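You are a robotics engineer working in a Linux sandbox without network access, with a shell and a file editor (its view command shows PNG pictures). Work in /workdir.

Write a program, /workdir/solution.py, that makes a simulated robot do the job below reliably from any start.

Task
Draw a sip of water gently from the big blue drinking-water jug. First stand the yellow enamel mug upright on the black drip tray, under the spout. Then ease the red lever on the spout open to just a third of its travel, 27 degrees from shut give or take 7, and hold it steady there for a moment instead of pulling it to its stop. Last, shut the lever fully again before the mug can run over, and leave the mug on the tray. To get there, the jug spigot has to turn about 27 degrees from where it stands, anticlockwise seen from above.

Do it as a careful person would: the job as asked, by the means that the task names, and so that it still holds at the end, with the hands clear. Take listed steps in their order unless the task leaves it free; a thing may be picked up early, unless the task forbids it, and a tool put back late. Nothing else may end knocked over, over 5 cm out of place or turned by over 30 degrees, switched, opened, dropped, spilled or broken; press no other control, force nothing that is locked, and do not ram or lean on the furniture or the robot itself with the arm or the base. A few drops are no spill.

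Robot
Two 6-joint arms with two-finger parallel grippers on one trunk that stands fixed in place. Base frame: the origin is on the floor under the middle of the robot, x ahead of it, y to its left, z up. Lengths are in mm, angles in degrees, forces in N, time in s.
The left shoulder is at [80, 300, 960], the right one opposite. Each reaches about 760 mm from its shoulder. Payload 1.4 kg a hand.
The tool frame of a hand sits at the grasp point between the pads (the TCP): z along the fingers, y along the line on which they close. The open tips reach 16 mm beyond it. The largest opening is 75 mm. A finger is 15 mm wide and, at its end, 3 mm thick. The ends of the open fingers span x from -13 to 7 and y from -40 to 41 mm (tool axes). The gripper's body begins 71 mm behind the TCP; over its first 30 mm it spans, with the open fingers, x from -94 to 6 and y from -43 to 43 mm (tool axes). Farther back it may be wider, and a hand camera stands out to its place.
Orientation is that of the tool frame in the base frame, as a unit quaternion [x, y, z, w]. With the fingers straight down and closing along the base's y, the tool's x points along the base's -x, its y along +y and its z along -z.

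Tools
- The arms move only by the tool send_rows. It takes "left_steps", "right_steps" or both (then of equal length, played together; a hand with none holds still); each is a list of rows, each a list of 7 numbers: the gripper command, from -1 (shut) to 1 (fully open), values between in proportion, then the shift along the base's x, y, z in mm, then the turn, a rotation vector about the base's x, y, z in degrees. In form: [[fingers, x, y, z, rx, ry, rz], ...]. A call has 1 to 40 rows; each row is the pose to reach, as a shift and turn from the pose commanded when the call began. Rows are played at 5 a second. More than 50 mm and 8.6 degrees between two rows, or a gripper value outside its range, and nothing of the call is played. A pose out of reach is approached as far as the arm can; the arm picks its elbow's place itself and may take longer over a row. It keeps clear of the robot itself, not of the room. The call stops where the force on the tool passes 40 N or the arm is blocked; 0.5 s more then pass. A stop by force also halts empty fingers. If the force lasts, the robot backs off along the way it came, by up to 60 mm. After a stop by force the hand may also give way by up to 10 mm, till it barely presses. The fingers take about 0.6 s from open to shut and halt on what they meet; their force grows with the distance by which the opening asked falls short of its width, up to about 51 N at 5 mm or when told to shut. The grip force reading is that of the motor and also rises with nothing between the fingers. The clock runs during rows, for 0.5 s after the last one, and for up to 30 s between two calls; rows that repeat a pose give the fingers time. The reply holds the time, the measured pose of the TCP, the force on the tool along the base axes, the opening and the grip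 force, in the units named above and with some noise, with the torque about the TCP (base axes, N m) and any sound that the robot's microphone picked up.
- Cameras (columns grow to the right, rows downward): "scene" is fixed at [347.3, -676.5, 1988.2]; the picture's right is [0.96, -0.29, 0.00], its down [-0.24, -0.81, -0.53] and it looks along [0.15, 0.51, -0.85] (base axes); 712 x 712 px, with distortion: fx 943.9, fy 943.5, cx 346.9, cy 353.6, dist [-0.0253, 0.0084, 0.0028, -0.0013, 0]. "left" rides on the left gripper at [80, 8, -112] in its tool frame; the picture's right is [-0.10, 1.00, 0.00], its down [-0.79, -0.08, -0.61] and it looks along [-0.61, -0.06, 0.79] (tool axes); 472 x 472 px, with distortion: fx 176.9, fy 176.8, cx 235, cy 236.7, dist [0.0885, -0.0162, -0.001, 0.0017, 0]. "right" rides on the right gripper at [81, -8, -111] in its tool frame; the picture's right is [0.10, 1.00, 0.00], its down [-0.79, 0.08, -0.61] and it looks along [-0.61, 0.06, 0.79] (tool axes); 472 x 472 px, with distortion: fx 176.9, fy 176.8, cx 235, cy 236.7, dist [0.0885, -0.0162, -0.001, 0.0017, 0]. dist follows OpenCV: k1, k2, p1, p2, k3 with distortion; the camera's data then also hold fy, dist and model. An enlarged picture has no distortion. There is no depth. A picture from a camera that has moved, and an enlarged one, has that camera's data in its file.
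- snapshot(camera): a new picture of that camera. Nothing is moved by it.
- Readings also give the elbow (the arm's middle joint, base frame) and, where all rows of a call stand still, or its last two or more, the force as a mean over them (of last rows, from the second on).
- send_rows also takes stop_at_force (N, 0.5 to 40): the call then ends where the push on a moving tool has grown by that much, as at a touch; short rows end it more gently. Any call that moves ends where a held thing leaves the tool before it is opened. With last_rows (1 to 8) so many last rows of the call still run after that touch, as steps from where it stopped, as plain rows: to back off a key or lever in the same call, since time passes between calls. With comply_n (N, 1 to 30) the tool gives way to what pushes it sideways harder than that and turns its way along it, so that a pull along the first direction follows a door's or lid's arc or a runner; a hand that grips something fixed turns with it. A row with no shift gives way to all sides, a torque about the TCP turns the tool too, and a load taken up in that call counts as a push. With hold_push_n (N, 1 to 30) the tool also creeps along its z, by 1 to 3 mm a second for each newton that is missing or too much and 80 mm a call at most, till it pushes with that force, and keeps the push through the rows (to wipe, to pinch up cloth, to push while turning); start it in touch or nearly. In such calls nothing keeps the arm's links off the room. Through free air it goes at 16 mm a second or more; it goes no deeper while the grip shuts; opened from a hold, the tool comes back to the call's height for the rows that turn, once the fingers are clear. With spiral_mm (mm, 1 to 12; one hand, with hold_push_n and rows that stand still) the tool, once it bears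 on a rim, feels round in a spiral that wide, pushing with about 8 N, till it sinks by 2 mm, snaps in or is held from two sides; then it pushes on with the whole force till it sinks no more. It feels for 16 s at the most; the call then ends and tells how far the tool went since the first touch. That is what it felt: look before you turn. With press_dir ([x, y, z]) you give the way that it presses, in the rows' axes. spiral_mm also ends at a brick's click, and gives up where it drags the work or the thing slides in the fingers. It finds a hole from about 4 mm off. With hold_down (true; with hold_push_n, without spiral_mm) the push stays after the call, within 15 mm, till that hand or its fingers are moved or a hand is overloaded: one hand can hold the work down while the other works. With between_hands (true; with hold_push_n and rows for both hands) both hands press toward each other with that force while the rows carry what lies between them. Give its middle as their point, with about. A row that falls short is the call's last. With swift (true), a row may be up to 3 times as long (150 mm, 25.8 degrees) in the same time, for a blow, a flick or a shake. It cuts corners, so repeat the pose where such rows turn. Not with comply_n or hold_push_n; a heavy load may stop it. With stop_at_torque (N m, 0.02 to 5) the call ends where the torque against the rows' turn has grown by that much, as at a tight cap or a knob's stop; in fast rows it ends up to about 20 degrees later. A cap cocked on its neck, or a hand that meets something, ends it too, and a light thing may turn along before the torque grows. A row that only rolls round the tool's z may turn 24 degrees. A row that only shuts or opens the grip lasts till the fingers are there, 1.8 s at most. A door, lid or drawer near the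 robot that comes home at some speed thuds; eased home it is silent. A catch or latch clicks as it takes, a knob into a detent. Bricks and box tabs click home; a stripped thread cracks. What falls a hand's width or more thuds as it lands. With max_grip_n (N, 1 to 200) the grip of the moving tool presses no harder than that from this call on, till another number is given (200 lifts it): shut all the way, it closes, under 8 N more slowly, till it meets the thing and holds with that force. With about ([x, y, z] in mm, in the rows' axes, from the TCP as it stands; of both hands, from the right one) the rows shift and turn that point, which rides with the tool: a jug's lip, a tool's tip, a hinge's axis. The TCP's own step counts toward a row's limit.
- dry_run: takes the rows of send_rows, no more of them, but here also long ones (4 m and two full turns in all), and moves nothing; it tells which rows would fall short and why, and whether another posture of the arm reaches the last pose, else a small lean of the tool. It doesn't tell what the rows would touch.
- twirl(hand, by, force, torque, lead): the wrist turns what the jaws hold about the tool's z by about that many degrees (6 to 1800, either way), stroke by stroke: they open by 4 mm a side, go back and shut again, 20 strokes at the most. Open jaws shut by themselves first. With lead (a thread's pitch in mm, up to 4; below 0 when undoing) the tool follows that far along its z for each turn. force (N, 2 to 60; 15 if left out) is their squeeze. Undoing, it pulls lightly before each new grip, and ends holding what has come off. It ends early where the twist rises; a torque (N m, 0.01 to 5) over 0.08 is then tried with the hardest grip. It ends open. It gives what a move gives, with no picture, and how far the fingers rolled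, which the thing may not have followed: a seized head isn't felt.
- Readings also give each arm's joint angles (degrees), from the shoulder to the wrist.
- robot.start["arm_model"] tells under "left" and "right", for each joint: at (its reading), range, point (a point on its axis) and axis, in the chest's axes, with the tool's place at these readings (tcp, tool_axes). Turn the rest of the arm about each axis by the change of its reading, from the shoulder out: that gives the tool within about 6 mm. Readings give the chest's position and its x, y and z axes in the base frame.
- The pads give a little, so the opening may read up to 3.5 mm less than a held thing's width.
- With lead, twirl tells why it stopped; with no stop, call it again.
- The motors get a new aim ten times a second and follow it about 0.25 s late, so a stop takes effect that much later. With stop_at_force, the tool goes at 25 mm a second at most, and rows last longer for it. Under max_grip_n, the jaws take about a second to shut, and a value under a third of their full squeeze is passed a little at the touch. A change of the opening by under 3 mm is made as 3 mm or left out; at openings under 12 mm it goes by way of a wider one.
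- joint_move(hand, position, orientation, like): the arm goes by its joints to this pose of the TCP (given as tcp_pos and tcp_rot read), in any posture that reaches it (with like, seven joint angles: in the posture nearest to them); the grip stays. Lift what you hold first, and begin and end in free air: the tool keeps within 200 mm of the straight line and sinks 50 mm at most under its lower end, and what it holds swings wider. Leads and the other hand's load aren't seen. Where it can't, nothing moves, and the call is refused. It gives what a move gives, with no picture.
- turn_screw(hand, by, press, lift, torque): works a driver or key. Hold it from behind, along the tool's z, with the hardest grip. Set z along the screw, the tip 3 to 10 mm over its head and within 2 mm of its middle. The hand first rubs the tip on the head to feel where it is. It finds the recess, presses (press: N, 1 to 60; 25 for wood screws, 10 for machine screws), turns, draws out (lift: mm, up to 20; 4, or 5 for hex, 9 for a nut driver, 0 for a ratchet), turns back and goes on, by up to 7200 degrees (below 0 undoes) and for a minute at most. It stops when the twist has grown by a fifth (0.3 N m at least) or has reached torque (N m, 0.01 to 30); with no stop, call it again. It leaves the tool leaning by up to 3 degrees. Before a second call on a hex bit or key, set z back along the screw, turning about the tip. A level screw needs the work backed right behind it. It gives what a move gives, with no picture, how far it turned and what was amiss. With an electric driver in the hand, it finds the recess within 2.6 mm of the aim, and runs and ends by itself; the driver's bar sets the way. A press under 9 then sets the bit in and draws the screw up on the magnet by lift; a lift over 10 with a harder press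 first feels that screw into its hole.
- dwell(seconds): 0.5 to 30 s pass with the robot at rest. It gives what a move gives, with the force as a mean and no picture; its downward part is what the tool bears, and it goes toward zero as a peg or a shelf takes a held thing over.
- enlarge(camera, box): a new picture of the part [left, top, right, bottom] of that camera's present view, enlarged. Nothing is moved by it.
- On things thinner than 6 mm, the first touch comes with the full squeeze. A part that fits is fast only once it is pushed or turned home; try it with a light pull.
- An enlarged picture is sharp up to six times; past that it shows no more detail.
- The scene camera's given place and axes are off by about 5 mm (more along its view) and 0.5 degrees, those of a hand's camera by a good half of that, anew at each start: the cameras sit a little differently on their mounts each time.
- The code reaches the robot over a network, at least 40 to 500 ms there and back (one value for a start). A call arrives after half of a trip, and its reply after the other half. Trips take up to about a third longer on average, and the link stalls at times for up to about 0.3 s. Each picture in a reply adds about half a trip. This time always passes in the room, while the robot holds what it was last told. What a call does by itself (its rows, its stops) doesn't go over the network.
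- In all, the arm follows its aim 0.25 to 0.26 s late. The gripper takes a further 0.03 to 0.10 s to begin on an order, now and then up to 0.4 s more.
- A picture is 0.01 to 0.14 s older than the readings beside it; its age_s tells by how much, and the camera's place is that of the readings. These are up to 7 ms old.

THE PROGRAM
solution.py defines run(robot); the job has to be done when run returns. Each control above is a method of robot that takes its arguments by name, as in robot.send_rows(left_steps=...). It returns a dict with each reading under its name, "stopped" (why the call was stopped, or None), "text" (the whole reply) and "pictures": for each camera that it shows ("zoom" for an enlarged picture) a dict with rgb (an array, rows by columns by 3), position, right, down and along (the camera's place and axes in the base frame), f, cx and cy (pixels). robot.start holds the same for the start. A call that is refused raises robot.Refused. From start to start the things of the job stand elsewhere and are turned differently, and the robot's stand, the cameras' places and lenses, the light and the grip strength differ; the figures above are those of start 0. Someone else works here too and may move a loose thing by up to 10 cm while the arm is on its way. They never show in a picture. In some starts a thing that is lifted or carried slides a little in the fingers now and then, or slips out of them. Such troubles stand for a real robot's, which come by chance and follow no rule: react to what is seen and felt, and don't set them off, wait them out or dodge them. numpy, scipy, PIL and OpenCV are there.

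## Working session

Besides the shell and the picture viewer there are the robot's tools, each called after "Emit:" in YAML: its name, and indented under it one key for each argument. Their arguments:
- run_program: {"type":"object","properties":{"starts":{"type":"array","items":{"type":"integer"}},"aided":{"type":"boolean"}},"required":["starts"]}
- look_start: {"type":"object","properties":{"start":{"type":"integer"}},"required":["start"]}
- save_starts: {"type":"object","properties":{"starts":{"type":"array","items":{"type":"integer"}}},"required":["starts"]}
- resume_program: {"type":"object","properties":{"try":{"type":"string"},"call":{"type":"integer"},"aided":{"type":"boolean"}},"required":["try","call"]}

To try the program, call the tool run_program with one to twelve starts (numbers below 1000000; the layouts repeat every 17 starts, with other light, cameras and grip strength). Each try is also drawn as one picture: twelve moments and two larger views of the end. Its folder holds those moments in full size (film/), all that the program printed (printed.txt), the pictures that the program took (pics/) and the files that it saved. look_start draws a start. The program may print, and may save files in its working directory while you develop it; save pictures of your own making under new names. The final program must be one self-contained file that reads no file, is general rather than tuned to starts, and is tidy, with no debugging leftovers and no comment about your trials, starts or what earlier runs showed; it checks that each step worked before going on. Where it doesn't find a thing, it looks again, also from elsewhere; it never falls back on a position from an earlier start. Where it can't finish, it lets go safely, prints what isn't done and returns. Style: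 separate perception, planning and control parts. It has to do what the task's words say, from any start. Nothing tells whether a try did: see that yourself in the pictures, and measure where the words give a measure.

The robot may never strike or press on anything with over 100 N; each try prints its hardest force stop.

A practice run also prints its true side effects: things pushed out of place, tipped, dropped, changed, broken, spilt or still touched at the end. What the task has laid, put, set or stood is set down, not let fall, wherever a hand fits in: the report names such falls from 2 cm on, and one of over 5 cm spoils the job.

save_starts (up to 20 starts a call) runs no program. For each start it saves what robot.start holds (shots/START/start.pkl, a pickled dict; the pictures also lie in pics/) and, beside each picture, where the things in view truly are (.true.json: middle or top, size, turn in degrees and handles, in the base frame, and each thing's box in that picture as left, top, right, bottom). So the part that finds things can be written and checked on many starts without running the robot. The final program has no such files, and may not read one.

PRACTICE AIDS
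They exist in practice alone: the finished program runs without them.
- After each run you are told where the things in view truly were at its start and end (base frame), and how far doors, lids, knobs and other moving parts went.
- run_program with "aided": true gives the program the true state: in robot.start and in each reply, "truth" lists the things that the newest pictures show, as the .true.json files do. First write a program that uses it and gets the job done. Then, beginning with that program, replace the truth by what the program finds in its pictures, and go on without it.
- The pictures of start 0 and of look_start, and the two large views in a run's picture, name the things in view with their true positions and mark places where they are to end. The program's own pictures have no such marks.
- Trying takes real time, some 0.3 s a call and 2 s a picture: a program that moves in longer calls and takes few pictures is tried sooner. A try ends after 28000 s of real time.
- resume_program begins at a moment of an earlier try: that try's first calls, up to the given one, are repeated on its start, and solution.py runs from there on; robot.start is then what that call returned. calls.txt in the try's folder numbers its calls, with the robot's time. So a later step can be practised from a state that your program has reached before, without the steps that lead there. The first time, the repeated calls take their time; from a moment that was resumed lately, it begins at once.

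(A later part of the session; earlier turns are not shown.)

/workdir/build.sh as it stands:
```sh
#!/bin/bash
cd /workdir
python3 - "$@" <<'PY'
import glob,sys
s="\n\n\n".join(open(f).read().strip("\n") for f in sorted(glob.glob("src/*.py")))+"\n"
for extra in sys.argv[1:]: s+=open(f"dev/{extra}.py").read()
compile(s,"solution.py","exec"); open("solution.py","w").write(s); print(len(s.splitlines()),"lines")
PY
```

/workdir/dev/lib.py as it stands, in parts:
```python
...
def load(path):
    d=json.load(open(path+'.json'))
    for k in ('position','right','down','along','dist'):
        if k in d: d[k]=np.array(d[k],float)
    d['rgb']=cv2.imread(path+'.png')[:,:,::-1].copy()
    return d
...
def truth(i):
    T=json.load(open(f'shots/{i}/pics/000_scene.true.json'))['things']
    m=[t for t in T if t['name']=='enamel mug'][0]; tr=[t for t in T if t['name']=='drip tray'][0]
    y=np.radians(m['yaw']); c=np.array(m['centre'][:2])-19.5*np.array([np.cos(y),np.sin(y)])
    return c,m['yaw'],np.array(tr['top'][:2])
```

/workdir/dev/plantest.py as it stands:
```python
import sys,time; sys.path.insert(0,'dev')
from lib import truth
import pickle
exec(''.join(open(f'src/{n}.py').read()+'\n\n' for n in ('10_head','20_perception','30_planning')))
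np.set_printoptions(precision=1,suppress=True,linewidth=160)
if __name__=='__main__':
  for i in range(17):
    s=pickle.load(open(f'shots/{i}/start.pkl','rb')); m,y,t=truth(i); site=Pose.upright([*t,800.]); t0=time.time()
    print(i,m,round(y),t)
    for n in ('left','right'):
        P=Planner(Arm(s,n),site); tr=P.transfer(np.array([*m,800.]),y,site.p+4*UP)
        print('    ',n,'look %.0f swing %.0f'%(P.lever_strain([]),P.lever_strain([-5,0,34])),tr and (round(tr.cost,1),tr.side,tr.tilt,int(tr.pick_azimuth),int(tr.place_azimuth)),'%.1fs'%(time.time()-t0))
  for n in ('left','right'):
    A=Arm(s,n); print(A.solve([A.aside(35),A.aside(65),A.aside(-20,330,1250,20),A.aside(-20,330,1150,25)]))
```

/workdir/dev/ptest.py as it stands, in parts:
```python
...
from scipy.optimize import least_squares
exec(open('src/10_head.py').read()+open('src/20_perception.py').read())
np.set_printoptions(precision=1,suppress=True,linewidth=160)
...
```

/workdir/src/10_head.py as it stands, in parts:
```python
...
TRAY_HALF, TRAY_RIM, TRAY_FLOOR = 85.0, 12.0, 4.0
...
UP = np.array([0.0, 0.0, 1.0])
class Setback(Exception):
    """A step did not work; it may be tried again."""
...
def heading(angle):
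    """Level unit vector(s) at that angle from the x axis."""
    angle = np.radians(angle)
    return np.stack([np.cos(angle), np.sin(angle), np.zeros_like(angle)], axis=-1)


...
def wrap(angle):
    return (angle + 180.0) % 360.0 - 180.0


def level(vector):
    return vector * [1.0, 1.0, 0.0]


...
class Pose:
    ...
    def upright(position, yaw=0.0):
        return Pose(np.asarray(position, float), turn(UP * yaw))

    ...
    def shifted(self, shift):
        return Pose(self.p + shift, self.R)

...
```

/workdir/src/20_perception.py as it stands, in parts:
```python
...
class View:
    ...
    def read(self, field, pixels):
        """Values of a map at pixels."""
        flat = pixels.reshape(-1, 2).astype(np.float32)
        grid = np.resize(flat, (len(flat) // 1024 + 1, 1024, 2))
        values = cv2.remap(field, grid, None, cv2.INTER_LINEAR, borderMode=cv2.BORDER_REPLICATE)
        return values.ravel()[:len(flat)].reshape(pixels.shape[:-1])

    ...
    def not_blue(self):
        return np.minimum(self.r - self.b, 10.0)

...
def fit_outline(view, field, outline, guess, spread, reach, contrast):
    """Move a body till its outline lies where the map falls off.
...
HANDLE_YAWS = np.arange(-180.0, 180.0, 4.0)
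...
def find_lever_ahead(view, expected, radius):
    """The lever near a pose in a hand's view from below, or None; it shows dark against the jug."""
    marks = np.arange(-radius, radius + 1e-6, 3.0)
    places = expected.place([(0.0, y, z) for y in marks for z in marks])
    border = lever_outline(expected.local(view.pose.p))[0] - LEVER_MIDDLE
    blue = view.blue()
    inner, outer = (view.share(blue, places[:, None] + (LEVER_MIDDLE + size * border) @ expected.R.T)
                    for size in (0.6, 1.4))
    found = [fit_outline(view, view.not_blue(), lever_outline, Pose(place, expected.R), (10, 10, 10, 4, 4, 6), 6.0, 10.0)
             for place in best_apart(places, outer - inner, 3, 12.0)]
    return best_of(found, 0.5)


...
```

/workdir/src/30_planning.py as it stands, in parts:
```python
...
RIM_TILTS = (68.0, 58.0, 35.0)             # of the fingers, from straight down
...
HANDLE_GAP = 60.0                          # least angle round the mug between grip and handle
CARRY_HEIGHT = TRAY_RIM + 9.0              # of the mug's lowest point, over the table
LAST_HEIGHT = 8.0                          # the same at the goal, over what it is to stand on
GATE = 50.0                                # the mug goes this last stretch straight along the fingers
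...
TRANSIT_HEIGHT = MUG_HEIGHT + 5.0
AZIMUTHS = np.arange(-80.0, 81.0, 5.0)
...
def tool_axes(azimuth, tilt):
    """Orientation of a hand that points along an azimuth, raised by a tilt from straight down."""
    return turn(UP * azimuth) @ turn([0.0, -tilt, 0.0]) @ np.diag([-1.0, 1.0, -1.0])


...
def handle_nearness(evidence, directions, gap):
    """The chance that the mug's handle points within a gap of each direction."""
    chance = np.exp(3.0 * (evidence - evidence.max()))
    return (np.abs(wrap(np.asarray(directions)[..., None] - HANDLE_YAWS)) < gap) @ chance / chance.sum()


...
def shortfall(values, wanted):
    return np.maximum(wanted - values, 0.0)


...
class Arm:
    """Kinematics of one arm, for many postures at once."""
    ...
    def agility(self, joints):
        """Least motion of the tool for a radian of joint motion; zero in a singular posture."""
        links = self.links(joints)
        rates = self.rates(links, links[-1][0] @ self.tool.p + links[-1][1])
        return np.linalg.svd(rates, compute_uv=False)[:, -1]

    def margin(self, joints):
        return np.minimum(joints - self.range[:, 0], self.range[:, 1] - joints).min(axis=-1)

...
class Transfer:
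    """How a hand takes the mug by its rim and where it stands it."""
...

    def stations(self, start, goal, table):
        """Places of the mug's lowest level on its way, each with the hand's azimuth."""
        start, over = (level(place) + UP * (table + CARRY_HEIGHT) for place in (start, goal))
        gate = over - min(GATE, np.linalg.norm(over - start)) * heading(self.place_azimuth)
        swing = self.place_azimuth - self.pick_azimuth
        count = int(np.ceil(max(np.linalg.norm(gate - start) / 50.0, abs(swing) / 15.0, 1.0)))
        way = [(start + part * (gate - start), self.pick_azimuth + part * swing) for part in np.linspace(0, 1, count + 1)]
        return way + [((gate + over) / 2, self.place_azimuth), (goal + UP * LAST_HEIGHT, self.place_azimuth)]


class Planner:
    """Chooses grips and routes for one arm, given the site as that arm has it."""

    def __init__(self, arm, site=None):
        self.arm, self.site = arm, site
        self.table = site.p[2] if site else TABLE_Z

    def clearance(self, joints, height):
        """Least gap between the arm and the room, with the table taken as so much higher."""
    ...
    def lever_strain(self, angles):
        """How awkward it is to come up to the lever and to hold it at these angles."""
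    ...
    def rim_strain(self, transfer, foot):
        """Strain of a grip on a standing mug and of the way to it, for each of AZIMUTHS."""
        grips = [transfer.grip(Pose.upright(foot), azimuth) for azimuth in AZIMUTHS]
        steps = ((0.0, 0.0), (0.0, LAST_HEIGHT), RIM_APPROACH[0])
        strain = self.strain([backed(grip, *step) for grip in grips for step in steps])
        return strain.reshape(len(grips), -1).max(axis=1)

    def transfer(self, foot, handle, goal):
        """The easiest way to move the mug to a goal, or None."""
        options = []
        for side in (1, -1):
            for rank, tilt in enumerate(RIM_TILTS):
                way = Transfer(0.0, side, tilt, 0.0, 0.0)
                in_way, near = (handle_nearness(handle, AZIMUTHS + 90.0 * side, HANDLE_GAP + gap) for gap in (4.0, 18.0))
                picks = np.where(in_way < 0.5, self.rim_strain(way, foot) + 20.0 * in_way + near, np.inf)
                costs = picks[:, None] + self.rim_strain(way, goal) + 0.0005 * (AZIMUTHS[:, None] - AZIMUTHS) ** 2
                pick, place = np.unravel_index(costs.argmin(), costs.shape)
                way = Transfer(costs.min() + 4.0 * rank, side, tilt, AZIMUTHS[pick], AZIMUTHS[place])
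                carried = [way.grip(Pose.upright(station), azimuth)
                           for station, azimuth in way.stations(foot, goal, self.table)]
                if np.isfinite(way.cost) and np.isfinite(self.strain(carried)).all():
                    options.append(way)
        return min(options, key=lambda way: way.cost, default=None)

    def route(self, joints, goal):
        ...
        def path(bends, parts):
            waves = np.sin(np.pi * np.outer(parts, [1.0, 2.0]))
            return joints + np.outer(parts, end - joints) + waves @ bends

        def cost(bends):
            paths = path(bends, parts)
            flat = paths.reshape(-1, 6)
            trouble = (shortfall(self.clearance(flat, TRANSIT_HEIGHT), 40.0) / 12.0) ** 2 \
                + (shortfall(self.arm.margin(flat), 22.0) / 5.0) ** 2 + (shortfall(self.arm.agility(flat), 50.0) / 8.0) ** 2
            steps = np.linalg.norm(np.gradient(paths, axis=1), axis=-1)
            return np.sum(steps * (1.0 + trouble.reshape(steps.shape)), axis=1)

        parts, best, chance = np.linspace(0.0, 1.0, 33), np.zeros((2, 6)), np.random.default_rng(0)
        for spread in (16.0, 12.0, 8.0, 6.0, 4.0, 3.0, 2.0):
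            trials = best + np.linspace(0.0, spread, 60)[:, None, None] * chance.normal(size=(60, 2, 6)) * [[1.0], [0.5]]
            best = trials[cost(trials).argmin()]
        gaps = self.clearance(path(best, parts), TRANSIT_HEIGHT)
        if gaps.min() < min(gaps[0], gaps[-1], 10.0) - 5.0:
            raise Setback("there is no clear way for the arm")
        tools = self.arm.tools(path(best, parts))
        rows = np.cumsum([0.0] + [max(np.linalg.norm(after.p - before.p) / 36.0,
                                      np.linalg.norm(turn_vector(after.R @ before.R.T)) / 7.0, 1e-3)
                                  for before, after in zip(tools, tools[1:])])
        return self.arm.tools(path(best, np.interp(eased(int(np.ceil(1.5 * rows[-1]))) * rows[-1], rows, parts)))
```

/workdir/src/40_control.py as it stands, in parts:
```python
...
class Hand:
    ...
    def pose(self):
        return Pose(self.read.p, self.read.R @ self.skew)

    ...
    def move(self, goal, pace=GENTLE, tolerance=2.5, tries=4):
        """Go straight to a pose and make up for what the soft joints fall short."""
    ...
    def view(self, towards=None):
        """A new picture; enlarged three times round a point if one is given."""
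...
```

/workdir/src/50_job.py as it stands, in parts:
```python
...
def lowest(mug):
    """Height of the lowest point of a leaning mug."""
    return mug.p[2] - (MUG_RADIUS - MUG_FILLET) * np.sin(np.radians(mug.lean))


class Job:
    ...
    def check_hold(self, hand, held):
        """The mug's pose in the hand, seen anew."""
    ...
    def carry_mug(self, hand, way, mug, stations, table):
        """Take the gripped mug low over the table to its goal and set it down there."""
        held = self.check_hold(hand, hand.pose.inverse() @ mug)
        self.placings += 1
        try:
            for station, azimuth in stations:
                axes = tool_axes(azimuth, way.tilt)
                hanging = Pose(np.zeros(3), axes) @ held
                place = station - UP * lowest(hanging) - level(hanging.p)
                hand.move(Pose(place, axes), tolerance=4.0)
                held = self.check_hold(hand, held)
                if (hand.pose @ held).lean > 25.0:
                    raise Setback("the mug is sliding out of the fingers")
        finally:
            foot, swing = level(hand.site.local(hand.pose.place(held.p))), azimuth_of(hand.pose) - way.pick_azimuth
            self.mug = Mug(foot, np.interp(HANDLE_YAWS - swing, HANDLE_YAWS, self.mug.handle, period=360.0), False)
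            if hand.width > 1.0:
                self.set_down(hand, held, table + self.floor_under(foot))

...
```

View /tmp/t.png

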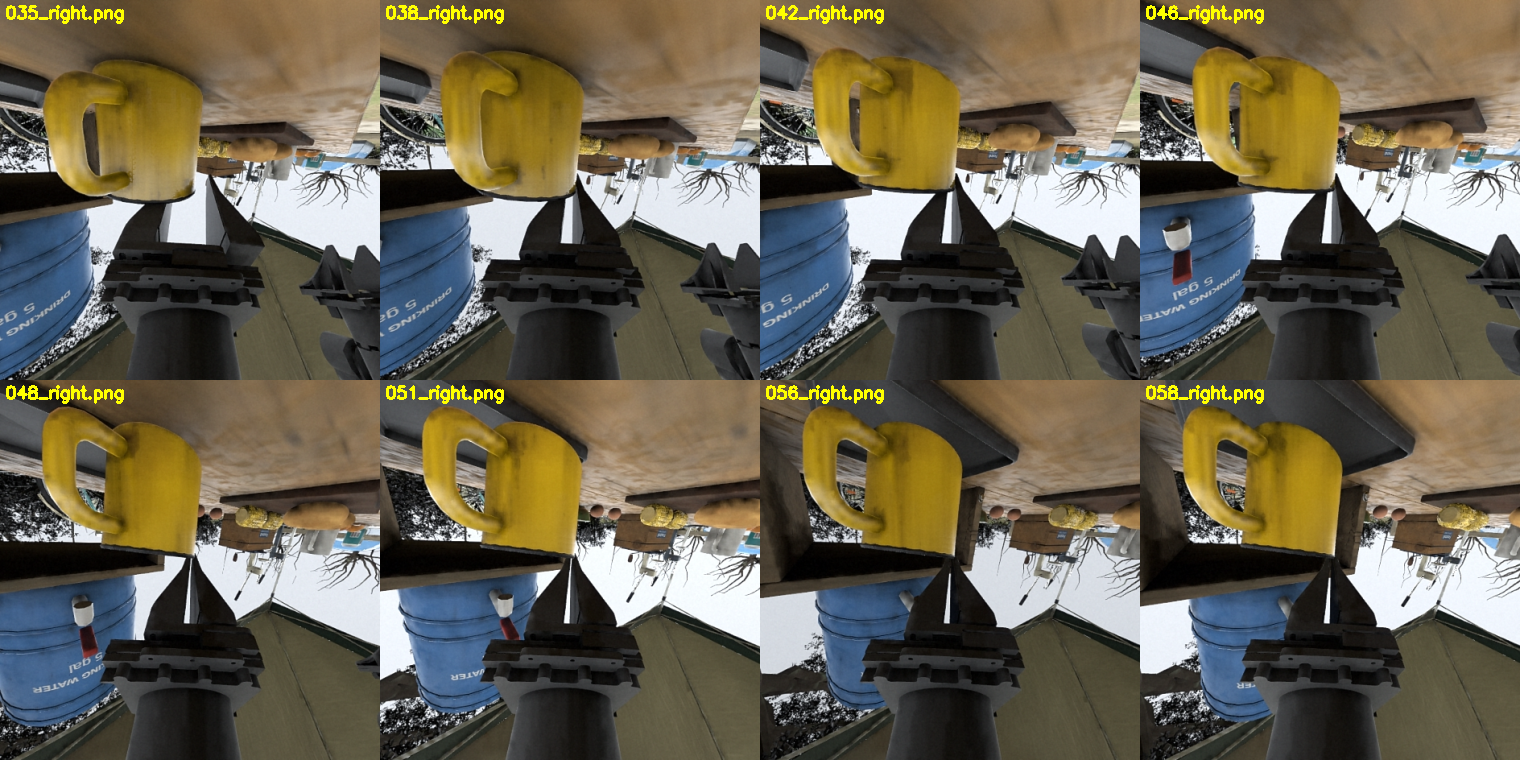

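```bash
cd /workdir; cat > solution.py <<'E'
def run(robot):
    r=robot.snapshot(camera="scene")
    print(r["right_tcp_pos"], r["right_width"])
    for t in r["truth"]:
        if t["name"] in("enamel mug","drip tray"): print({k:t[k] for k in t if k in("name","centre","top","tilt","foot_top_z","yaw")})
E
```

```text
(no output)
```

Emit:
resume_program:
  try: "013_start103"
  call: 39
  aided: true

```text
start 103: the program crashed; ended at 59 s after 1 calls; force stops 0; side effects: camp mug is still touched; picture: runs/015_start103/film.png
truly, at the start (base frame, mm): enamel mug middle [507.0, 108.0, 840.0], turned -121.0 degrees; drip tray top [675.0, -10.0, 804.0], turned -90.0 degrees; jug spigot middle [662.0, -10.0, 1048.0], turned to 0.0 degrees (shut 0.0, open 80.0); burger bun middle [529.0, 355.0, 835.0]; burger bun middle [530.0, 470.0, 835.0]; bread board middle [580.0, 410.0, 807.0], turned -90.0 degrees; corn cob middle [650.0, 355.0, 838.0], turned -90.0 degrees; corn cob middle [650.0, 470.0, 838.0], turned -90.0 degrees; drip tray middle [675.0, -10.0, 806.0], turned -90.0 degrees
truly, at the end (base frame, mm): enamel mug middle [568.0, 29.0, 855.0], turned -115.0 degrees; drip tray top [689.0, -22.0, 804.0], turned -92.0 degrees; jug spigot middle [662.0, -10.0, 1048.0], turned to 0.0 degrees (shut 0.0, open 80.0); drip tray middle [689.0, -22.0, 806.0], turned -92.0 degrees; burger bun middle [530.0, 470.0, 835.0]; burger bun middle [529.0, 355.0, 835.0]; corn cob middle [650.0, 355.0, 838.0], turned -90.0 degrees; bread board middle [580.0, 410.0, 807.0], turned -90.0 degrees; corn cob middle [650.0, 470.0, 838.0], turned -90.0 degrees; cream jug middle [580.0, 766.0, 870.0], turned -90.0 degrees
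truly, parts that move: jug spigot turns from 0 (shut) to 80 (open) degrees: 0 at the start, 0 to 0 on the way, 0 at the end
Traceback (most recent call last):
  File "solution.py", line 3, in run
    print(r["right_tcp_pos"], r["right_width"])
          ~^^^^^^^^^^^^^^^^^
KeyError: 'right_tcp_pos'
```

Emit:
resume_program:
  try: "013_start103"
  call: 41
  aided: true

```text
start 103: the program crashed; ended at 62 s after 1 calls; force stops 0; side effects: camp mug is still touched; picture: runs/016_start103/film.png
truly, at the start (base frame, mm): enamel mug middle [507.0, 108.0, 840.0], turned -121.0 degrees; drip tray top [675.0, -10.0, 804.0], turned -90.0 degrees; jug spigot middle [662.0, -10.0, 1048.0], turned to 0.0 degrees (shut 0.0, open 80.0); burger bun middle [529.0, 355.0, 835.0]; burger bun middle [530.0, 470.0, 835.0]; bread board middle [580.0, 410.0, 807.0], turned -90.0 degrees; corn cob middle [650.0, 355.0, 838.0], turned -90.0 degrees; corn cob middle [650.0, 470.0, 838.0], turned -90.0 degrees; drip tray middle [675.0, -10.0, 806.0], turned -90.0 degrees
truly, at the end (base frame, mm): enamel mug middle [591.0, -17.0, 865.0], turned -118.0 degrees; drip tray top [689.0, -22.0, 804.0], turned -92.0 degrees; jug spigot middle [662.0, -10.0, 1048.0], turned to 0.0 degrees (shut 0.0, open 80.0); drip tray middle [689.0, -22.0, 806.0], turned -92.0 degrees; burger bun middle [530.0, 470.0, 835.0]; burger bun middle [529.0, 355.0, 835.0]; bread board middle [580.0, 410.0, 807.0], turned -90.0 degrees; corn cob middle [650.0, 355.0, 838.0], turned -90.0 degrees; corn cob middle [650.0, 470.0, 838.0], turned -90.0 degrees; cream jug middle [580.0, 766.0, 870.0], turned -90.0 degrees; water jug middle [881.0, -10.0, 1193.0], turned -90.0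 degrees
truly, parts that move: jug spigot turns from 0 (shut) to 80 (open) degrees: 0 at the start, 0 to 0 on the way, 0 at the end
Traceback (most recent call last):
  File "solution.py", line 3, in run
    print(r["right_tcp_pos"], r["right_width"])
          ~^^^^^^^^^^^^^^^^^
KeyError: 'right_tcp_pos'
```

```bash
cd /workdir; python3 - <<'E'
import re
def sub(f,a,b):
    s=open(f).read(); assert s.count(a)==1,(f,a,s.count(a)); open(f,'w').write(s.replace(a,b))
P,J,V='src/30_planning.py','src/50_job.py','src/20_perception.py'
sub(P,"""CARRY_HEIGHT = TRAY_RIM + 9.0              # of the mug's lowest point, over the table
""","""LIFT_HEIGHT = TRAY_RIM + 9.0               # of the mug's lowest point over the table, before it moves on
CARRY_HEIGHT = TRAY_RIM + 15.0             # the same on its way
""")
sub(P,"""        start, over = (level(place) + UP * (table + CARRY_HEIGHT) for place in (start, goal))
""","""        lifted = level(start) + UP * (table + LIFT_HEIGHT)
        start, over = (level(place) + UP * (table + CARRY_HEIGHT) for place in (start, goal))
""")
sub(P,"""        way = [(start + part * (gate - start), self.pick_azimuth + part * swing) for part in np.linspace(0, 1, count + 1)]
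        return way + [((gate + over) / 2, self.place_azimuth), (goal + UP * LAST_HEIGHT, self.place_azimuth)]
""","""        parts = np.arange(1, count + 1) / count
        return [(lifted, self.pick_azimuth),
                *((start + part * (gate - start), self.pick_azimuth + part * swing) for part in parts),
                ((gate + over) / 2, self.place_azimuth), (goal + UP * LAST_HEIGHT, self.place_azimuth)]
""")
sub(P,"""                in_way, near = (handle_nearness(handle, AZIMUTHS + 90.0 * side, HANDLE_GAP + gap) for gap in (4.0, 18.0))
""","""                in_way, near = (handle_nearness(handle, AZIMUTHS + 90.0 * side, HANDLE_GAP + gap) for gap in (4, 18))
""")
sub(P,"""            trouble = (shortfall(self.clearance(flat, TRANSIT_HEIGHT), 40.0) / 12.0) ** 2 \\
                + (shortfall(self.arm.margin(flat), 22.0) / 5.0) ** 2 + (shortfall(self.arm.agility(flat), 50.0) / 8.0) ** 2
""","""            trouble = (shortfall(self.clearance(flat, TRANSIT_HEIGHT), 40.0) / 12.0) ** 2
            trouble += (shortfall(self.arm.margin(flat), 22.0) / 5.0) ** 2
            trouble += (shortfall(self.arm.agility(flat), 50.0) / 8.0) ** 2
""")
sub(P,"""            trials = best + np.linspace(0.0, spread, 60)[:, None, None] * chance.normal(size=(60, 2, 6)) * [[1.0], [0.5]]
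""","""            changes = chance.normal(size=(60, 2, 6)) * [[1.0], [0.5]]
            trials = best + np.linspace(0.0, spread, 60)[:, None, None] * changes
""")
sub(V,"""    found = [fit_outline(view, view.not_blue(), lever_outline, Pose(place, expected.R), (10, 10, 10, 4, 4, 6), 6.0, 10.0)
""","""    found = [fit_outline(view, view.not_blue(), lever_outline, Pose(place, expected.R), (10, 10, 10, 4, 4, 6), 6, 10)
""")
sub(J,"""            for station, azimuth in stations:
                axes = tool_axes(azimuth, way.tilt)
                hanging = Pose(np.zeros(3), axes) @ held
                place = station - UP * lowest(hanging) - level(hanging.p)
                hand.move(Pose(place, axes), tolerance=4.0)
                held = self.check_hold(hand, held)
                if (hand.pose @ held).lean > 25.0:
                    raise Setback("the mug is sliding out of the fingers")
""","""            for station, azimuth in stations:
                axes = tool_axes(azimuth, way.tilt)
                hanging = Pose(np.zeros(3), axes) @ held
                place = station - UP * lowest(hanging) - level(hanging.p)
                hand.move(Pose(place, axes), tolerance=4.0)
                held = self.check_hold(hand, held)
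                if (hand.pose @ held).lean > 25.0:
                    raise Setback("the mug is sliding out of the fingers")
                sag = min(station[2], table + LIFT_HEIGHT) - lowest(hand.pose @ held)
                if sag > 4.0:
                    hand.move(hand.pose.shifted(UP * sag), tolerance=4.0)
""")
E
./build.sh logwrap; cat dev/plantest2.py | head -40
```

```text
1266 lines
import sys; sys.path.insert(0,'dev')
from plantest import *
from multiprocessing import Pool
RELAY=np.array([(-160.0, 60.0, 0.0), (-160.0, 0.0, 0.0), (-160.0, -60.0, 0.0),(-160.0, 150.0, 0.0), (-160.0, -150.0, 0.0)])
def job(i):
    rng=np.random.default_rng(i); s=pickle.load(open(f'shots/{i}/start.pkl','rb')); m,y,t=truth(i); site=Pose.upright([*t,800.]); out=[]
    Ps=[P for P in (Planner(Arm(s,n),site) for n in ('left','right')) if np.isfinite(P.lever_strain([]))]
    for k in range(24):
        tray=k>=16
        f=np.r_[m,800.]+heading(rng.uniform(0,360))*rng.uniform(50,100) if not tray else site.p+4*UP+heading(rng.uniform(0,360))*rng.uniform(13,35)
        if not tray and (np.abs(f-site.p)[:2].max()<127 or f[0]-t[0]<-260 or (f[0]-t[0]>25 and abs(f[1]-t[1])<215)): continue
        h=y+rng.uniform(-20,20) if not tray else rng.uniform(-180,180); e=-np.minimum(np.abs(wrap(HANDLE_YAWS-h))/3,5)
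        for g,goal in enumerate([site.p+4*UP]+list(site.p+RELAY)):
            if any(P.transfer(f,e,goal) for P in Ps): break
        else: g='X'
        if g!=0: out.append((g,(f-site.p)[:2].round().tolist(),round(h)))
    return i,t.round(),len(Ps),out
if __name__=='__main__':
    for r in Pool(4).imap(job,range(17)): print(*r)
```

```bash
cd /workdir; nproc; time OMP_NUM_THREADS=1 python3 dev/plantest2.py 2>&1 | tail -20 | cut -c1-250
```

```text
2
0 [725. -60.] 2 [(1, [-54.0, 212.0], -57), (1, [-102.0, 286.0], -72), (1, [-85.0, 262.0], -68), ('X', [27.0, 16.0], 103), ('X', [21.0, 17.0], 154)]
1 [675. -10.] 2 []
2 [675.  40.] 2 []
3 [675.  40.] 2 []
4 [475. -10.] 2 [('X', [32.0, -9.0], -38)]
5 [625. -60.] 2 []
6 [675. -10.] 2 []
7 [625. -10.] 2 []
8 [675. -10.] 2 []
9 [475. -10.] 2 [(1, [-234.0, 93.0], 4), (1, [-232.0, 175.0], -22), (1, [-252.0, 159.0], -17), (1, [-227.0, 84.0], -22), ('X', [27.0, -12.0], -64)]
10 [725. -10.] 2 [('X', [14.0, 12.0], 96), ('X', [31.0, -2.0], 123)]
11 [725. -10.] 2 [('X', [15.0, -21.0], -69), ('X', [31.0, 5.0], -12), ('X', [20.0, 21.0], -110), ('X', [24.0, 10.0], 142), ('X', [30.0, 5.0], -112)]
12 [625. -10.] 2 []
13 [675. -60.] 2 [('X', [30.0, -11.0], -46), ('X', [22.0, -14.0], -113)]
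14 [725. -10.] 2 [('X', [27.0, 14.0], 106)]
15 [575. -10.] 2 []
16 [725. -10.] 2 [('X', [34.0, 1.0], -41), ('X', [31.0, 15.0], 85)]
real	1m36.383s
user	3m4.538s
sys	0m0.140s
```

```bash
cd /workdir; cat > /tmp/pt3.py <<'E'
import sys; sys.path.insert(0,'/workdir/dev')
from plantest import *
import plantest
from multiprocessing import Pool
def job(i):
    rng=np.random.default_rng(i); s=pickle.load(open(f'shots/{i}/start.pkl','rb')); m,y,t=truth(i); site=Pose.upright([*t,800.]); out=[]
    Ps=[P for P in (Planner(Arm(s,n),site) for n in ('left','right')) if np.isfinite(P.lever_strain([]))]
    for k in range(16):
        f=site.p+4*UP+heading(rng.uniform(-100,100))*rng.uniform(22,40)
        h=rng.uniform(-180,180); e=-np.minimum(np.abs(wrap(HANDLE_YAWS-h))/3,5)
        ok=any(P.transfer(f,e,site.p+4*UP) for P in Ps)
        picks=any(np.isfinite(np.where(handle_nearness(e,AZIMUTHS+90*side,64)<.5,P.rim_strain(Transfer(0,side,tl,0,0),f),np.inf)).any() for P in Ps for side in (1,-1) for tl in RIM_TILTS)
        if not ok: out.append(((f-site.p)[:2].round().tolist(),round(h),picks))
    return i,t.round(),out
if __name__=='__main__':
    for r in Pool(2).imap(job,[0,1,4,5,10,13]): print(*r)
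E
head -12 dev/plantest.py; OMP_NUM_THREADS=1 python3 /tmp/pt3.py
```

```text
import sys,time; sys.path.insert(0,'dev')
from lib import truth
import pickle
exec(''.join(open(f'src/{n}.py').read()+'\n\n' for n in ('10_head','20_perception','30_planning')))
np.set_printoptions(precision=1,suppress=True,linewidth=160)
if __name__=='__main__':
  for i in range(17):
    s=pickle.load(open(f'shots/{i}/start.pkl','rb')); m,y,t=truth(i); site=Pose.upright([*t,800.]); t0=time.time()
    print(i,m,round(y),t)
    for n in ('left','right'):
        P=Planner(Arm(s,n),site); tr=P.transfer(np.array([*m,800.]),y,site.p+4*UP)
        print('    ',n,'look %.0f swing %.0f'%(P.lever_strain([]),P.lever_strain([-5,0,34])),tr and (round(tr.cost,1),tr.side,tr.tilt,int(tr.pick_azimuth),int(tr.place_azimuth)),'%.1fs'%(time.time()-t0))
0 [725. -60.] [([24.0, 12.0], -165, True), ([33.0, 13.0], 16, False), ([7.0, 21.0], 83, True), ([27.0, 11.0], 179, False), ([23.0, 18.0], -131, True), ([38.0, -2.0], 156, False), ([28.0, -15.0], -64, True), ([27.0, 9.0], -39, False)]
1 [675. -10.] [([39.0, 2.0], -128, True), ([31.0, 1.0], 91, True)]
4 [475. -10.] [([38.0, 6.0], -8, True), ([31.0, -0.0], 0, True), ([34.0, -1.0], -9, True)]
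5 [625. -60.] [([39.0, -9.0], 143, True), ([25.0, -6.0], -63, True), ([31.0, 1.0], -95, True)]
10 [725. -10.] [([29.0, 23.0], -27, False), ([34.0, 9.0], 118, False), ([28.0, 2.0], -78, False), ([26.0, 10.0], 64, False), ([25.0, 9.0], -126, False), ([32.0, 18.0], 99, False), ([32.0, -7.0], -46, False)]
13 [675. -60.] [([33.0, 13.0], 88, True)]
```

```bash
cd /workdir; python3 - <<'E'
def sub(f,a,b):
    s=open(f).read(); assert s.count(a)==1,(f,a,s.count(a)); open(f,'w').write(s.replace(a,b))
P='src/30_planning.py'
s=open(P).read()
a=s.index("    def stations(self"); b=s.index("class Planner")
new='''    def stations(self, start, goal, table):
        """Places of the mug's lowest level on its way, each with the hand's azimuth."""
        last = goal + UP * LAST_HEIGHT
        if np.linalg.norm(level(goal - start)) < GATE:
            return [(level(start) + UP * last[2], self.pick_azimuth), (last, self.place_azimuth)]
        lifted = level(start) + UP * (table + LIFT_HEIGHT)
        start, over = (level(place) + UP * (table + CARRY_HEIGHT) for place in (start, goal))
        gate, swing = over - GATE * heading(self.place_azimuth), self.place_azimuth - self.pick_azimuth
        count = int(np.ceil(max(np.linalg.norm(gate - start) / 50.0, abs(swing) / 15.0, 1.0)))
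        parts = np.arange(1, count + 1) / count
        return [(lifted, self.pick_azimuth),
                *((start + part * (gate - start), self.pick_azimuth + part * swing) for part in parts),
                ((gate + last) / 2, self.place_azimuth), (last, self.place_azimuth)]


'''
open(P,'w').write(s[:a]+new+s[b:])
E
OMP_NUM_THREADS=1 python3 /tmp/pt3.py
```

```text
0 [725. -60.] [([33.0, 13.0], 16, False), ([27.0, 11.0], 179, False), ([38.0, -2.0], 156, False), ([27.0, 9.0], -39, False)]
1 [675. -10.] []
4 [475. -10.] []
5 [625. -60.] []
10 [725. -10.] [([29.0, 23.0], -27, False), ([34.0, 9.0], 118, False), ([28.0, 2.0], -78, False), ([26.0, 10.0], 64, False), ([25.0, 9.0], -126, False), ([32.0, 18.0], 99, False), ([32.0, -7.0], -46, False)]
13 [675. -60.] []
```

```bash
cd /workdir; ./build.sh logwrap
```

```text
1268 lines
```

Emit:
run_program:
  starts: [103,25,33,39,40,41,42,43,44,45]
  aided: true

```text
start 103: the program ran to its end; ended at 134 s after 80 calls; force stops 0; side effects: none; picture: runs/017_start103/film.png
truly, at the start (base frame, mm): enamel mug middle [507.0, 108.0, 840.0], turned -121.0 degrees; drip tray top [675.0, -10.0, 804.0], turned -90.0 degrees; jug spigot middle [662.0, -10.0, 1048.0], turned to 0.0 degrees (shut 0.0, open 80.0); burger bun middle [529.0, 355.0, 835.0]; burger bun middle [530.0, 470.0, 835.0]; bread board middle [580.0, 410.0, 807.0], turned -90.0 degrees; corn cob middle [650.0, 355.0, 838.0], turned -90.0 degrees; corn cob middle [650.0, 470.0, 838.0], turned -90.0 degrees; drip tray middle [675.0, -10.0, 806.0], turned -90.0 degrees
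truly, at the end (base frame, mm): enamel mug middle [667.0, -22.0, 844.0], turned -123.0 degrees; drip tray top [675.0, -10.0, 804.0], turned -90.0 degrees; jug spigot middle [662.0, -10.0, 1048.0], turned to -0.0 degrees (shut 0.0, open 80.0); burger bun middle [530.0, 470.0, 835.0]; burger bun middle [529.0, 355.0, 835.0]; bread board middle [580.0, 410.0, 807.0], turned -90.0 degrees; corn cob middle [650.0, 470.0, 838.0], turned -90.0 degrees; corn cob middle [650.0, 355.0, 838.0], turned -90.0 degrees; cream jug middle [580.0, 766.0, 870.0], turned -90.0 degrees
truly, parts that move: jug spigot turns from 0 (shut) to 80 (open) degrees: 0 at the start, 0 to 28.5 on the way, -0 at the end
Done: a sip is in the mug and the lever is shut.

start 25: the program ran to its end; ended at 106 s after 76 calls; force stops 0; side effects: none; picture: runs/017_start25/film.png
truly, at the start (base frame, mm): enamel mug middle [452.0, 90.0, 840.0], turned 97.0 degrees; drip tray top [675.0, -10.0, 804.0], turned -90.0 degrees; jug spigot middle [662.0, -10.0, 1048.0], turned to 0.0 degrees (shut 0.0, open 80.0); burger bun middle [529.0, 355.0, 835.0]; burger bun middle [530.0, 470.0, 835.0]; bread board middle [580.0, 410.0, 807.0], turned -90.0 degrees; corn cob middle [650.0, 355.0, 838.0], turned -90.0 degrees; corn cob middle [650.0, 470.0, 838.0], turned -90.0 degrees; drip tray middle [675.0, -10.0, 806.0], turned -90.0 degrees
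truly, at the end (base frame, mm): enamel mug middle [680.0, 9.0, 844.0], turned 86.0 degrees; drip tray top [675.0, -10.0, 804.0], turned -90.0 degrees; jug spigot middle [662.0, -10.0, 1048.0], turned to -0.0 degrees (shut 0.0, open 80.0); burger bun middle [530.0, 470.0, 835.0]; burger bun middle [529.0, 355.0, 835.0]; bread board middle [580.0, 410.0, 807.0], turned -90.0 degrees; corn cob middle [650.0, 470.0, 838.0], turned -90.0 degrees; corn cob middle [650.0, 355.0, 838.0], turned -90.0 degrees; cream jug middle [580.0, 766.0, 870.0], turned -90.0 degrees
truly, parts that move: jug spigot turns from 0 (shut) to 80 (open) degrees: 0 at the start, 0 to 28.5 on the way, -0 at the end
Done: a sip is in the mug and the lever is shut.

start 33: the program ran to its end; ended at 174 s after 125 calls; force stops 0; side effects: none; picture: runs/017_start33/film.png
truly, at the start (base frame, mm): enamel mug middle [488.0, 198.0, 840.0], turned 89.0 degrees; drip tray top [725.0, -10.0, 804.0], turned -90.0 degrees; jug spigot middle [712.0, -10.0, 1048.0], turned to 0.0 degrees (shut 0.0, open 80.0); burger bun middle [579.0, 355.0, 835.0]; burger bun middle [580.0, 470.0, 835.0]; bread board middle [630.0, 410.0, 807.0], turned -90.0 degrees; corn cob middle [700.0, 355.0, 838.0], turned -90.0 degrees; corn cob middle [700.0, 470.0, 838.0], turned -90.0 degrees; drip tray middle [725.0, -10.0, 806.0], turned -90.0 degrees
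truly, at the end (base frame, mm): enamel mug middle [731.0, 7.0, 844.0], turned 79.0 degrees; drip tray top [725.0, -10.0, 804.0], turned -90.0 degrees; jug spigot middle [712.0, -10.0, 1048.0], turned to -0.0 degrees (shut 0.0, open 80.0); burger bun middle [580.0, 470.0, 835.0]; burger bun middle [579.0, 355.0, 835.0]; bread board middle [630.0, 410.0, 807.0], turned -90.0 degrees; corn cob middle [700.0, 470.0, 838.0], turned -90.0 degrees; corn cob middle [700.0, 355.0, 838.0], turned -90.0 degrees; cream jug middle [630.0, 766.0, 870.0], turned -90.0 degrees
truly, parts that move: jug spigot turns from 0 (shut) to 80 (open) degrees: 0 at the start, 0 to 28 on the way, -0 at the end; water jug flip cap turns from 0 (shut) to 120 (open) degrees: -0 at the start, -0 to -0 on the way, -0 at the end
Setback: the mug has moved
Setback: the right hand was stopped: stopped in row 1 (right hand): the held thing left the tool; the commanded pose is now the measured one
Done: a sip is in the mug and the lever is shut.

start 39: the program ran to its end; ended at 134 s after 79 calls; force stops 0; side effects: none; picture: runs/017_start39/film.png
truly, at the start (base frame, mm): enamel mug middle [580.0, 107.0, 840.0], turned -105.0 degrees; drip tray top [625.0, -60.0, 804.0], turned -90.0 degrees; jug spigot middle [612.0, -60.0, 1048.0], turned to 0.0 degrees (shut 0.0, open 80.0); burger bun middle [479.0, 305.0, 835.0]; burger bun middle [480.0, 420.0, 835.0]; bread board middle [530.0, 360.0, 807.0], turned -90.0 degrees; corn cob middle [600.0, 305.0, 838.0], turned -90.0 degrees; corn cob middle [600.0, 420.0, 838.0], turned -90.0 degrees; drip tray middle [625.0, -60.0, 806.0], turned -90.0 degrees; egg middle [820.0, 320.0, 821.0], turned -90.0 degrees
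truly, at the end (base frame, mm): enamel mug middle [618.0, -79.0, 844.0], turned -113.0 degrees; drip tray top [625.0, -60.0, 804.0], turned -90.0 degrees; jug spigot middle [612.0, -60.0, 1048.0], turned to -0.0 degrees (shut 0.0, open 80.0); bread board middle [530.0, 360.0, 807.0], turned -90.0 degrees
truly, parts that move: jug spigot turns from 0 (shut) to 80 (open) degrees: 0 at the start, 0 to 28.1 on the way, -0 at the end
Done: a sip is in the mug and the lever is shut.

start 40: the program ran to its end; ended at 109 s after 78 calls; force stops 0; side effects: none; picture: runs/017_start40/film.png
truly, at the start (base frame, mm): enamel mug middle [486.0, 73.0, 840.0], turned 151.0 degrees; drip tray top [675.0, -10.0, 804.0], turned -90.0 degrees; jug spigot middle [662.0, -10.0, 1048.0], turned to 0.0 degrees (shut 0.0, open 80.0); burger bun middle [529.0, 355.0, 835.0]; burger bun middle [530.0, 470.0, 835.0]; bread board middle [580.0, 410.0, 807.0], turned -90.0 degrees; corn cob middle [650.0, 355.0, 838.0], turned -90.0 degrees; corn cob middle [650.0, 470.0, 838.0], turned -90.0 degrees; drip tray middle [675.0, -10.0, 806.0], turned -90.0 degrees
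truly, at the end (base frame, mm): enamel mug middle [661.0, 0.0, 844.0], turned 156.0 degrees; drip tray top [675.0, -10.0, 804.0], turned -90.0 degrees; jug spigot middle [662.0, -10.0, 1048.0], turned to -0.0 degrees (shut 0.0, open 80.0); burger bun middle [530.0, 470.0, 835.0]; burger bun middle [529.0, 355.0, 835.0]; bread board middle [580.0, 410.0, 807.0], turned -90.0 degrees; corn cob middle [650.0, 470.0, 838.0], turned -90.0 degrees; corn cob middle [650.0, 355.0, 838.0], turned -90.0 degrees
truly, parts that move: jug spigot turns from 0 (shut) to 80 (open) degrees: 0 at the start, 0 to 28.1 on the way, -0 at the end
Done: a sip is in the mug and the lever is shut.

start 41: the program ran to its end; ended at 111 s after 73 calls; force stops 0; side effects: none; picture: runs/017_start41/film.png
truly, at the start (base frame, mm): enamel mug middle [411.0, 63.0, 840.0], turned 158.0 degrees; drip tray top [625.0, -10.0, 804.0], turned -90.0 degrees; jug spigot middle [612.0, -10.0, 1048.0], turned to 0.0 degrees (shut 0.0, open 80.0); burger bun middle [479.0, 355.0, 835.0]; bread board middle [530.0, 410.0, 807.0], turned -90.0 degrees; burger bun middle [480.0, 470.0, 835.0]; corn cob middle [600.0, 355.0, 838.0], turned -90.0 degrees; corn cob middle [600.0, 470.0, 838.0], turned -90.0 degrees; drip tray middle [625.0, -10.0, 806.0], turned -90.0 degrees; egg middle [820.0, 370.0, 821.0], turned -90.0 degrees; egg middle [800.0, 450.0, 821.0], turned -90.0 degrees
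truly, at the end (base frame, mm): enamel mug middle [606.0, 0.0, 844.0], turned 140.0 degrees; drip tray top [625.0, -10.0, 804.0], turned -90.0 degrees; jug spigot middle [612.0, -10.0, 1048.0], turned to -0.0 degrees (shut 0.0, open 80.0); burger bun middle [480.0, 470.0, 835.0]; burger bun middle [479.0, 355.0, 835.0]; bread board middle [530.0, 410.0, 807.0], turned -90.0 degrees; corn cob middle [600.0, 470.0, 838.0], turned -90.0 degrees; corn cob middle [600.0, 355.0, 838.0], turned -90.0 degrees; cream jug middle [530.0, 766.0, 870.0], turned -90.0 degrees
truly, parts that move: jug spigot turns from 0 (shut) to 80 (open) degrees: 0 at the start, 0 to 28.1 on the way, -0 at the end
Done: a sip is in the mug and the lever is shut.

start 42: the program ran to its end; ended at 121 s after 78 calls; force stops 0; side effects: none; picture: runs/017_start42/film.png
truly, at the start (base frame, mm): enamel mug middle [452.0, 90.0, 840.0], turned 97.0 degrees; drip tray top [675.0, -10.0, 804.0], turned -90.0 degrees; jug spigot middle [662.0, -10.0, 1048.0], turned to 0.0 degrees (shut 0.0, open 80.0); burger bun middle [529.0, 355.0, 835.0]; burger bun middle [530.0, 470.0, 835.0]; bread board middle [580.0, 410.0, 807.0], turned -90.0 degrees; corn cob middle [650.0, 355.0, 838.0], turned -90.0 degrees; corn cob middle [650.0, 470.0, 838.0], turned -90.0 degrees; drip tray middle [675.0, -10.0, 806.0], turned -90.0 degrees
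truly, at the end (base frame, mm): enamel mug middle [680.0, 9.0, 844.0], turned 84.0 degrees; drip tray top [675.0, -10.0, 804.0], turned -90.0 degrees; jug spigot middle [662.0, -10.0, 1048.0], turned to -0.0 degrees (shut 0.0, open 80.0); burger bun middle [530.0, 470.0, 835.0]; burger bun middle [529.0, 355.0, 835.0]; bread board middle [580.0, 410.0, 807.0], turned -90.0 degrees; corn cob middle [650.0, 470.0, 838.0], turned -90.0 degrees; corn cob middle [650.0, 355.0, 838.0], turned -90.0 degrees; cream jug middle [580.0, 766.0, 870.0], turned -90.0 degrees
truly, parts that move: jug spigot turns from 0 (shut) to 80 (open) degrees: 0 at the start, 0 to 28.4 on the way, -0 at the end
Done: a sip is in the mug and the lever is shut.

start 43: the program ran to its end; ended at 153 s after 100 calls; force stops 0; side effects: none; picture: runs/017_start43/film.png
truly, at the start (base frame, mm): enamel mug middle [331.0, 135.0, 840.0], turned -5.0 degrees; drip tray top [475.0, -10.0, 804.0], turned -90.0 degrees; jug spigot middle [462.0, -10.0, 1048.0], turned to 0.0 degrees (shut 0.0, open 80.0); corn cob middle [450.0, 355.0, 838.0], turned -90.0 degrees; burger bun middle [329.0, 355.0, 835.0]; bread board middle [380.0, 410.0, 807.0], turned -90.0 degrees; corn cob middle [450.0, 470.0, 838.0], turned -90.0 degrees; burger bun middle [330.0, 470.0, 835.0]; drip tray middle [475.0, -10.0, 806.0], turned -90.0 degrees
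truly, at the end (base frame, mm): enamel mug middle [484.0, -2.0, 844.0], turned -14.0 degrees; drip tray top [475.0, -10.0, 804.0], turned -90.0 degrees; jug spigot middle [462.0, -10.0, 1048.0], turned to -0.0 degrees (shut 0.0, open 80.0); burger bun middle [330.0, 470.0, 835.0]; corn cob middle [450.0, 470.0, 838.0], turned -90.0 degrees; burger bun middle [329.0, 355.0, 835.0]; bread board middle [380.0, 410.0, 807.0], turned -90.0 degrees; corn cob middle [450.0, 355.0, 838.0], turned -90.0 degrees; cream jug middle [380.0, 766.0, 870.0], turned -90.0 degrees
truly, parts that move: jug spigot turns from 0 (shut) to 80 (open) degrees: 0 at the start, 0 to 28.2 on the way, -0 at the end; churn crank turns from 0 (shut) to 360 (open) degrees: 0 at the start, 0 to 0 on the way, 0 at the end; churn lid turns from 0 (shut) to 100 (open) degrees: -0 at the start, -0 to -0 on the way, -0 at the end
Setback: the right hand was stopped: stopped in row 4 (right hand): the held thing left the tool; the commanded pose is now the measured one
Done: a sip is in the mug and the lever is shut.

start 44: the program ran to its end; ended at 108 s after 82 calls; force stops 0; side effects: none; picture: runs/017_start44/film.png
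truly, at the start (base frame, mm): enamel mug middle [518.0, 95.0, 840.0], turned 153.0 degrees; drip tray top [725.0, -10.0, 804.0], turned -90.0 degrees; jug spigot middle [712.0, -10.0, 1048.0], turned to 0.0 degrees (shut 0.0, open 80.0); burger bun middle [579.0, 355.0, 835.0]; burger bun middle [580.0, 470.0, 835.0]; bread board middle [630.0, 410.0, 807.0], turned -90.0 degrees; corn cob middle [700.0, 355.0, 838.0], turned -90.0 degrees; corn cob middle [700.0, 470.0, 838.0], turned -90.0 degrees; drip tray middle [725.0, -10.0, 806.0], turned -90.0 degrees
truly, at the end (base frame, mm): enamel mug middle [712.0, 0.0, 844.0], turned 147.0 degrees; drip tray top [725.0, -10.0, 804.0], turned -90.0 degrees; jug spigot middle [712.0, -10.0, 1048.0], turned to -0.0 degrees (shut 0.0, open 80.0); burger bun middle [580.0, 470.0, 835.0]; burger bun middle [579.0, 355.0, 835.0]; bread board middle [630.0, 410.0, 807.0], turned -90.0 degrees; corn cob middle [700.0, 470.0, 838.0], turned -90.0 degrees; corn cob middle [700.0, 355.0, 838.0], turned -90.0 degrees; cream jug middle [630.0, 766.0, 870.0], turned -90.0 degrees
truly, parts that move: jug spigot turns from 0 (shut) to 80 (open) degrees: 0 at the start, 0 to 27.5 on the way, -0 at the end
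Done: a sip is in the mug and the lever is shut.

start 45: the program ran to its end; ended at 142 s after 81 calls; force stops 0; side effects: none; picture: runs/017_start45/film.png
truly, at the start (base frame, mm): enamel mug middle [552.0, 155.0, 840.0], turned -64.0 degrees; drip tray top [725.0, -10.0, 804.0], turned -90.0 degrees; jug spigot middle [712.0, -10.0, 1048.0], turned to 0.0 degrees (shut 0.0, open 80.0); burger bun middle [579.0, 355.0, 835.0]; burger bun middle [580.0, 470.0, 835.0]; bread board middle [630.0, 410.0, 807.0], turned -90.0 degrees; corn cob middle [700.0, 355.0, 838.0], turned -90.0 degrees; corn cob middle [700.0, 470.0, 838.0], turned -90.0 degrees; drip tray middle [725.0, -10.0, 806.0], turned -90.0 degrees
truly, at the end (base frame, mm): enamel mug middle [732.0, -34.0, 844.0], turned -77.0 degrees; drip tray top [725.0, -10.0, 804.0], turned -90.0 degrees; jug spigot middle [712.0, -10.0, 1048.0], turned to -0.0 degrees (shut 0.0, open 80.0); burger bun middle [580.0, 470.0, 835.0]; burger bun middle [579.0, 355.0, 835.0]; bread board middle [630.0, 410.0, 807.0], turned -90.0 degrees; corn cob middle [700.0, 470.0, 838.0], turned -90.0 degrees; corn cob middle [700.0, 355.0, 838.0], turned -90.0 degrees
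truly, parts that move: jug spigot turns from 0 (shut) to 80 (open) degrees: 0 at the start, 0 to 27.1 on the way, -0 at the end
Done: a sip is in the mug and the lever is shut.
```

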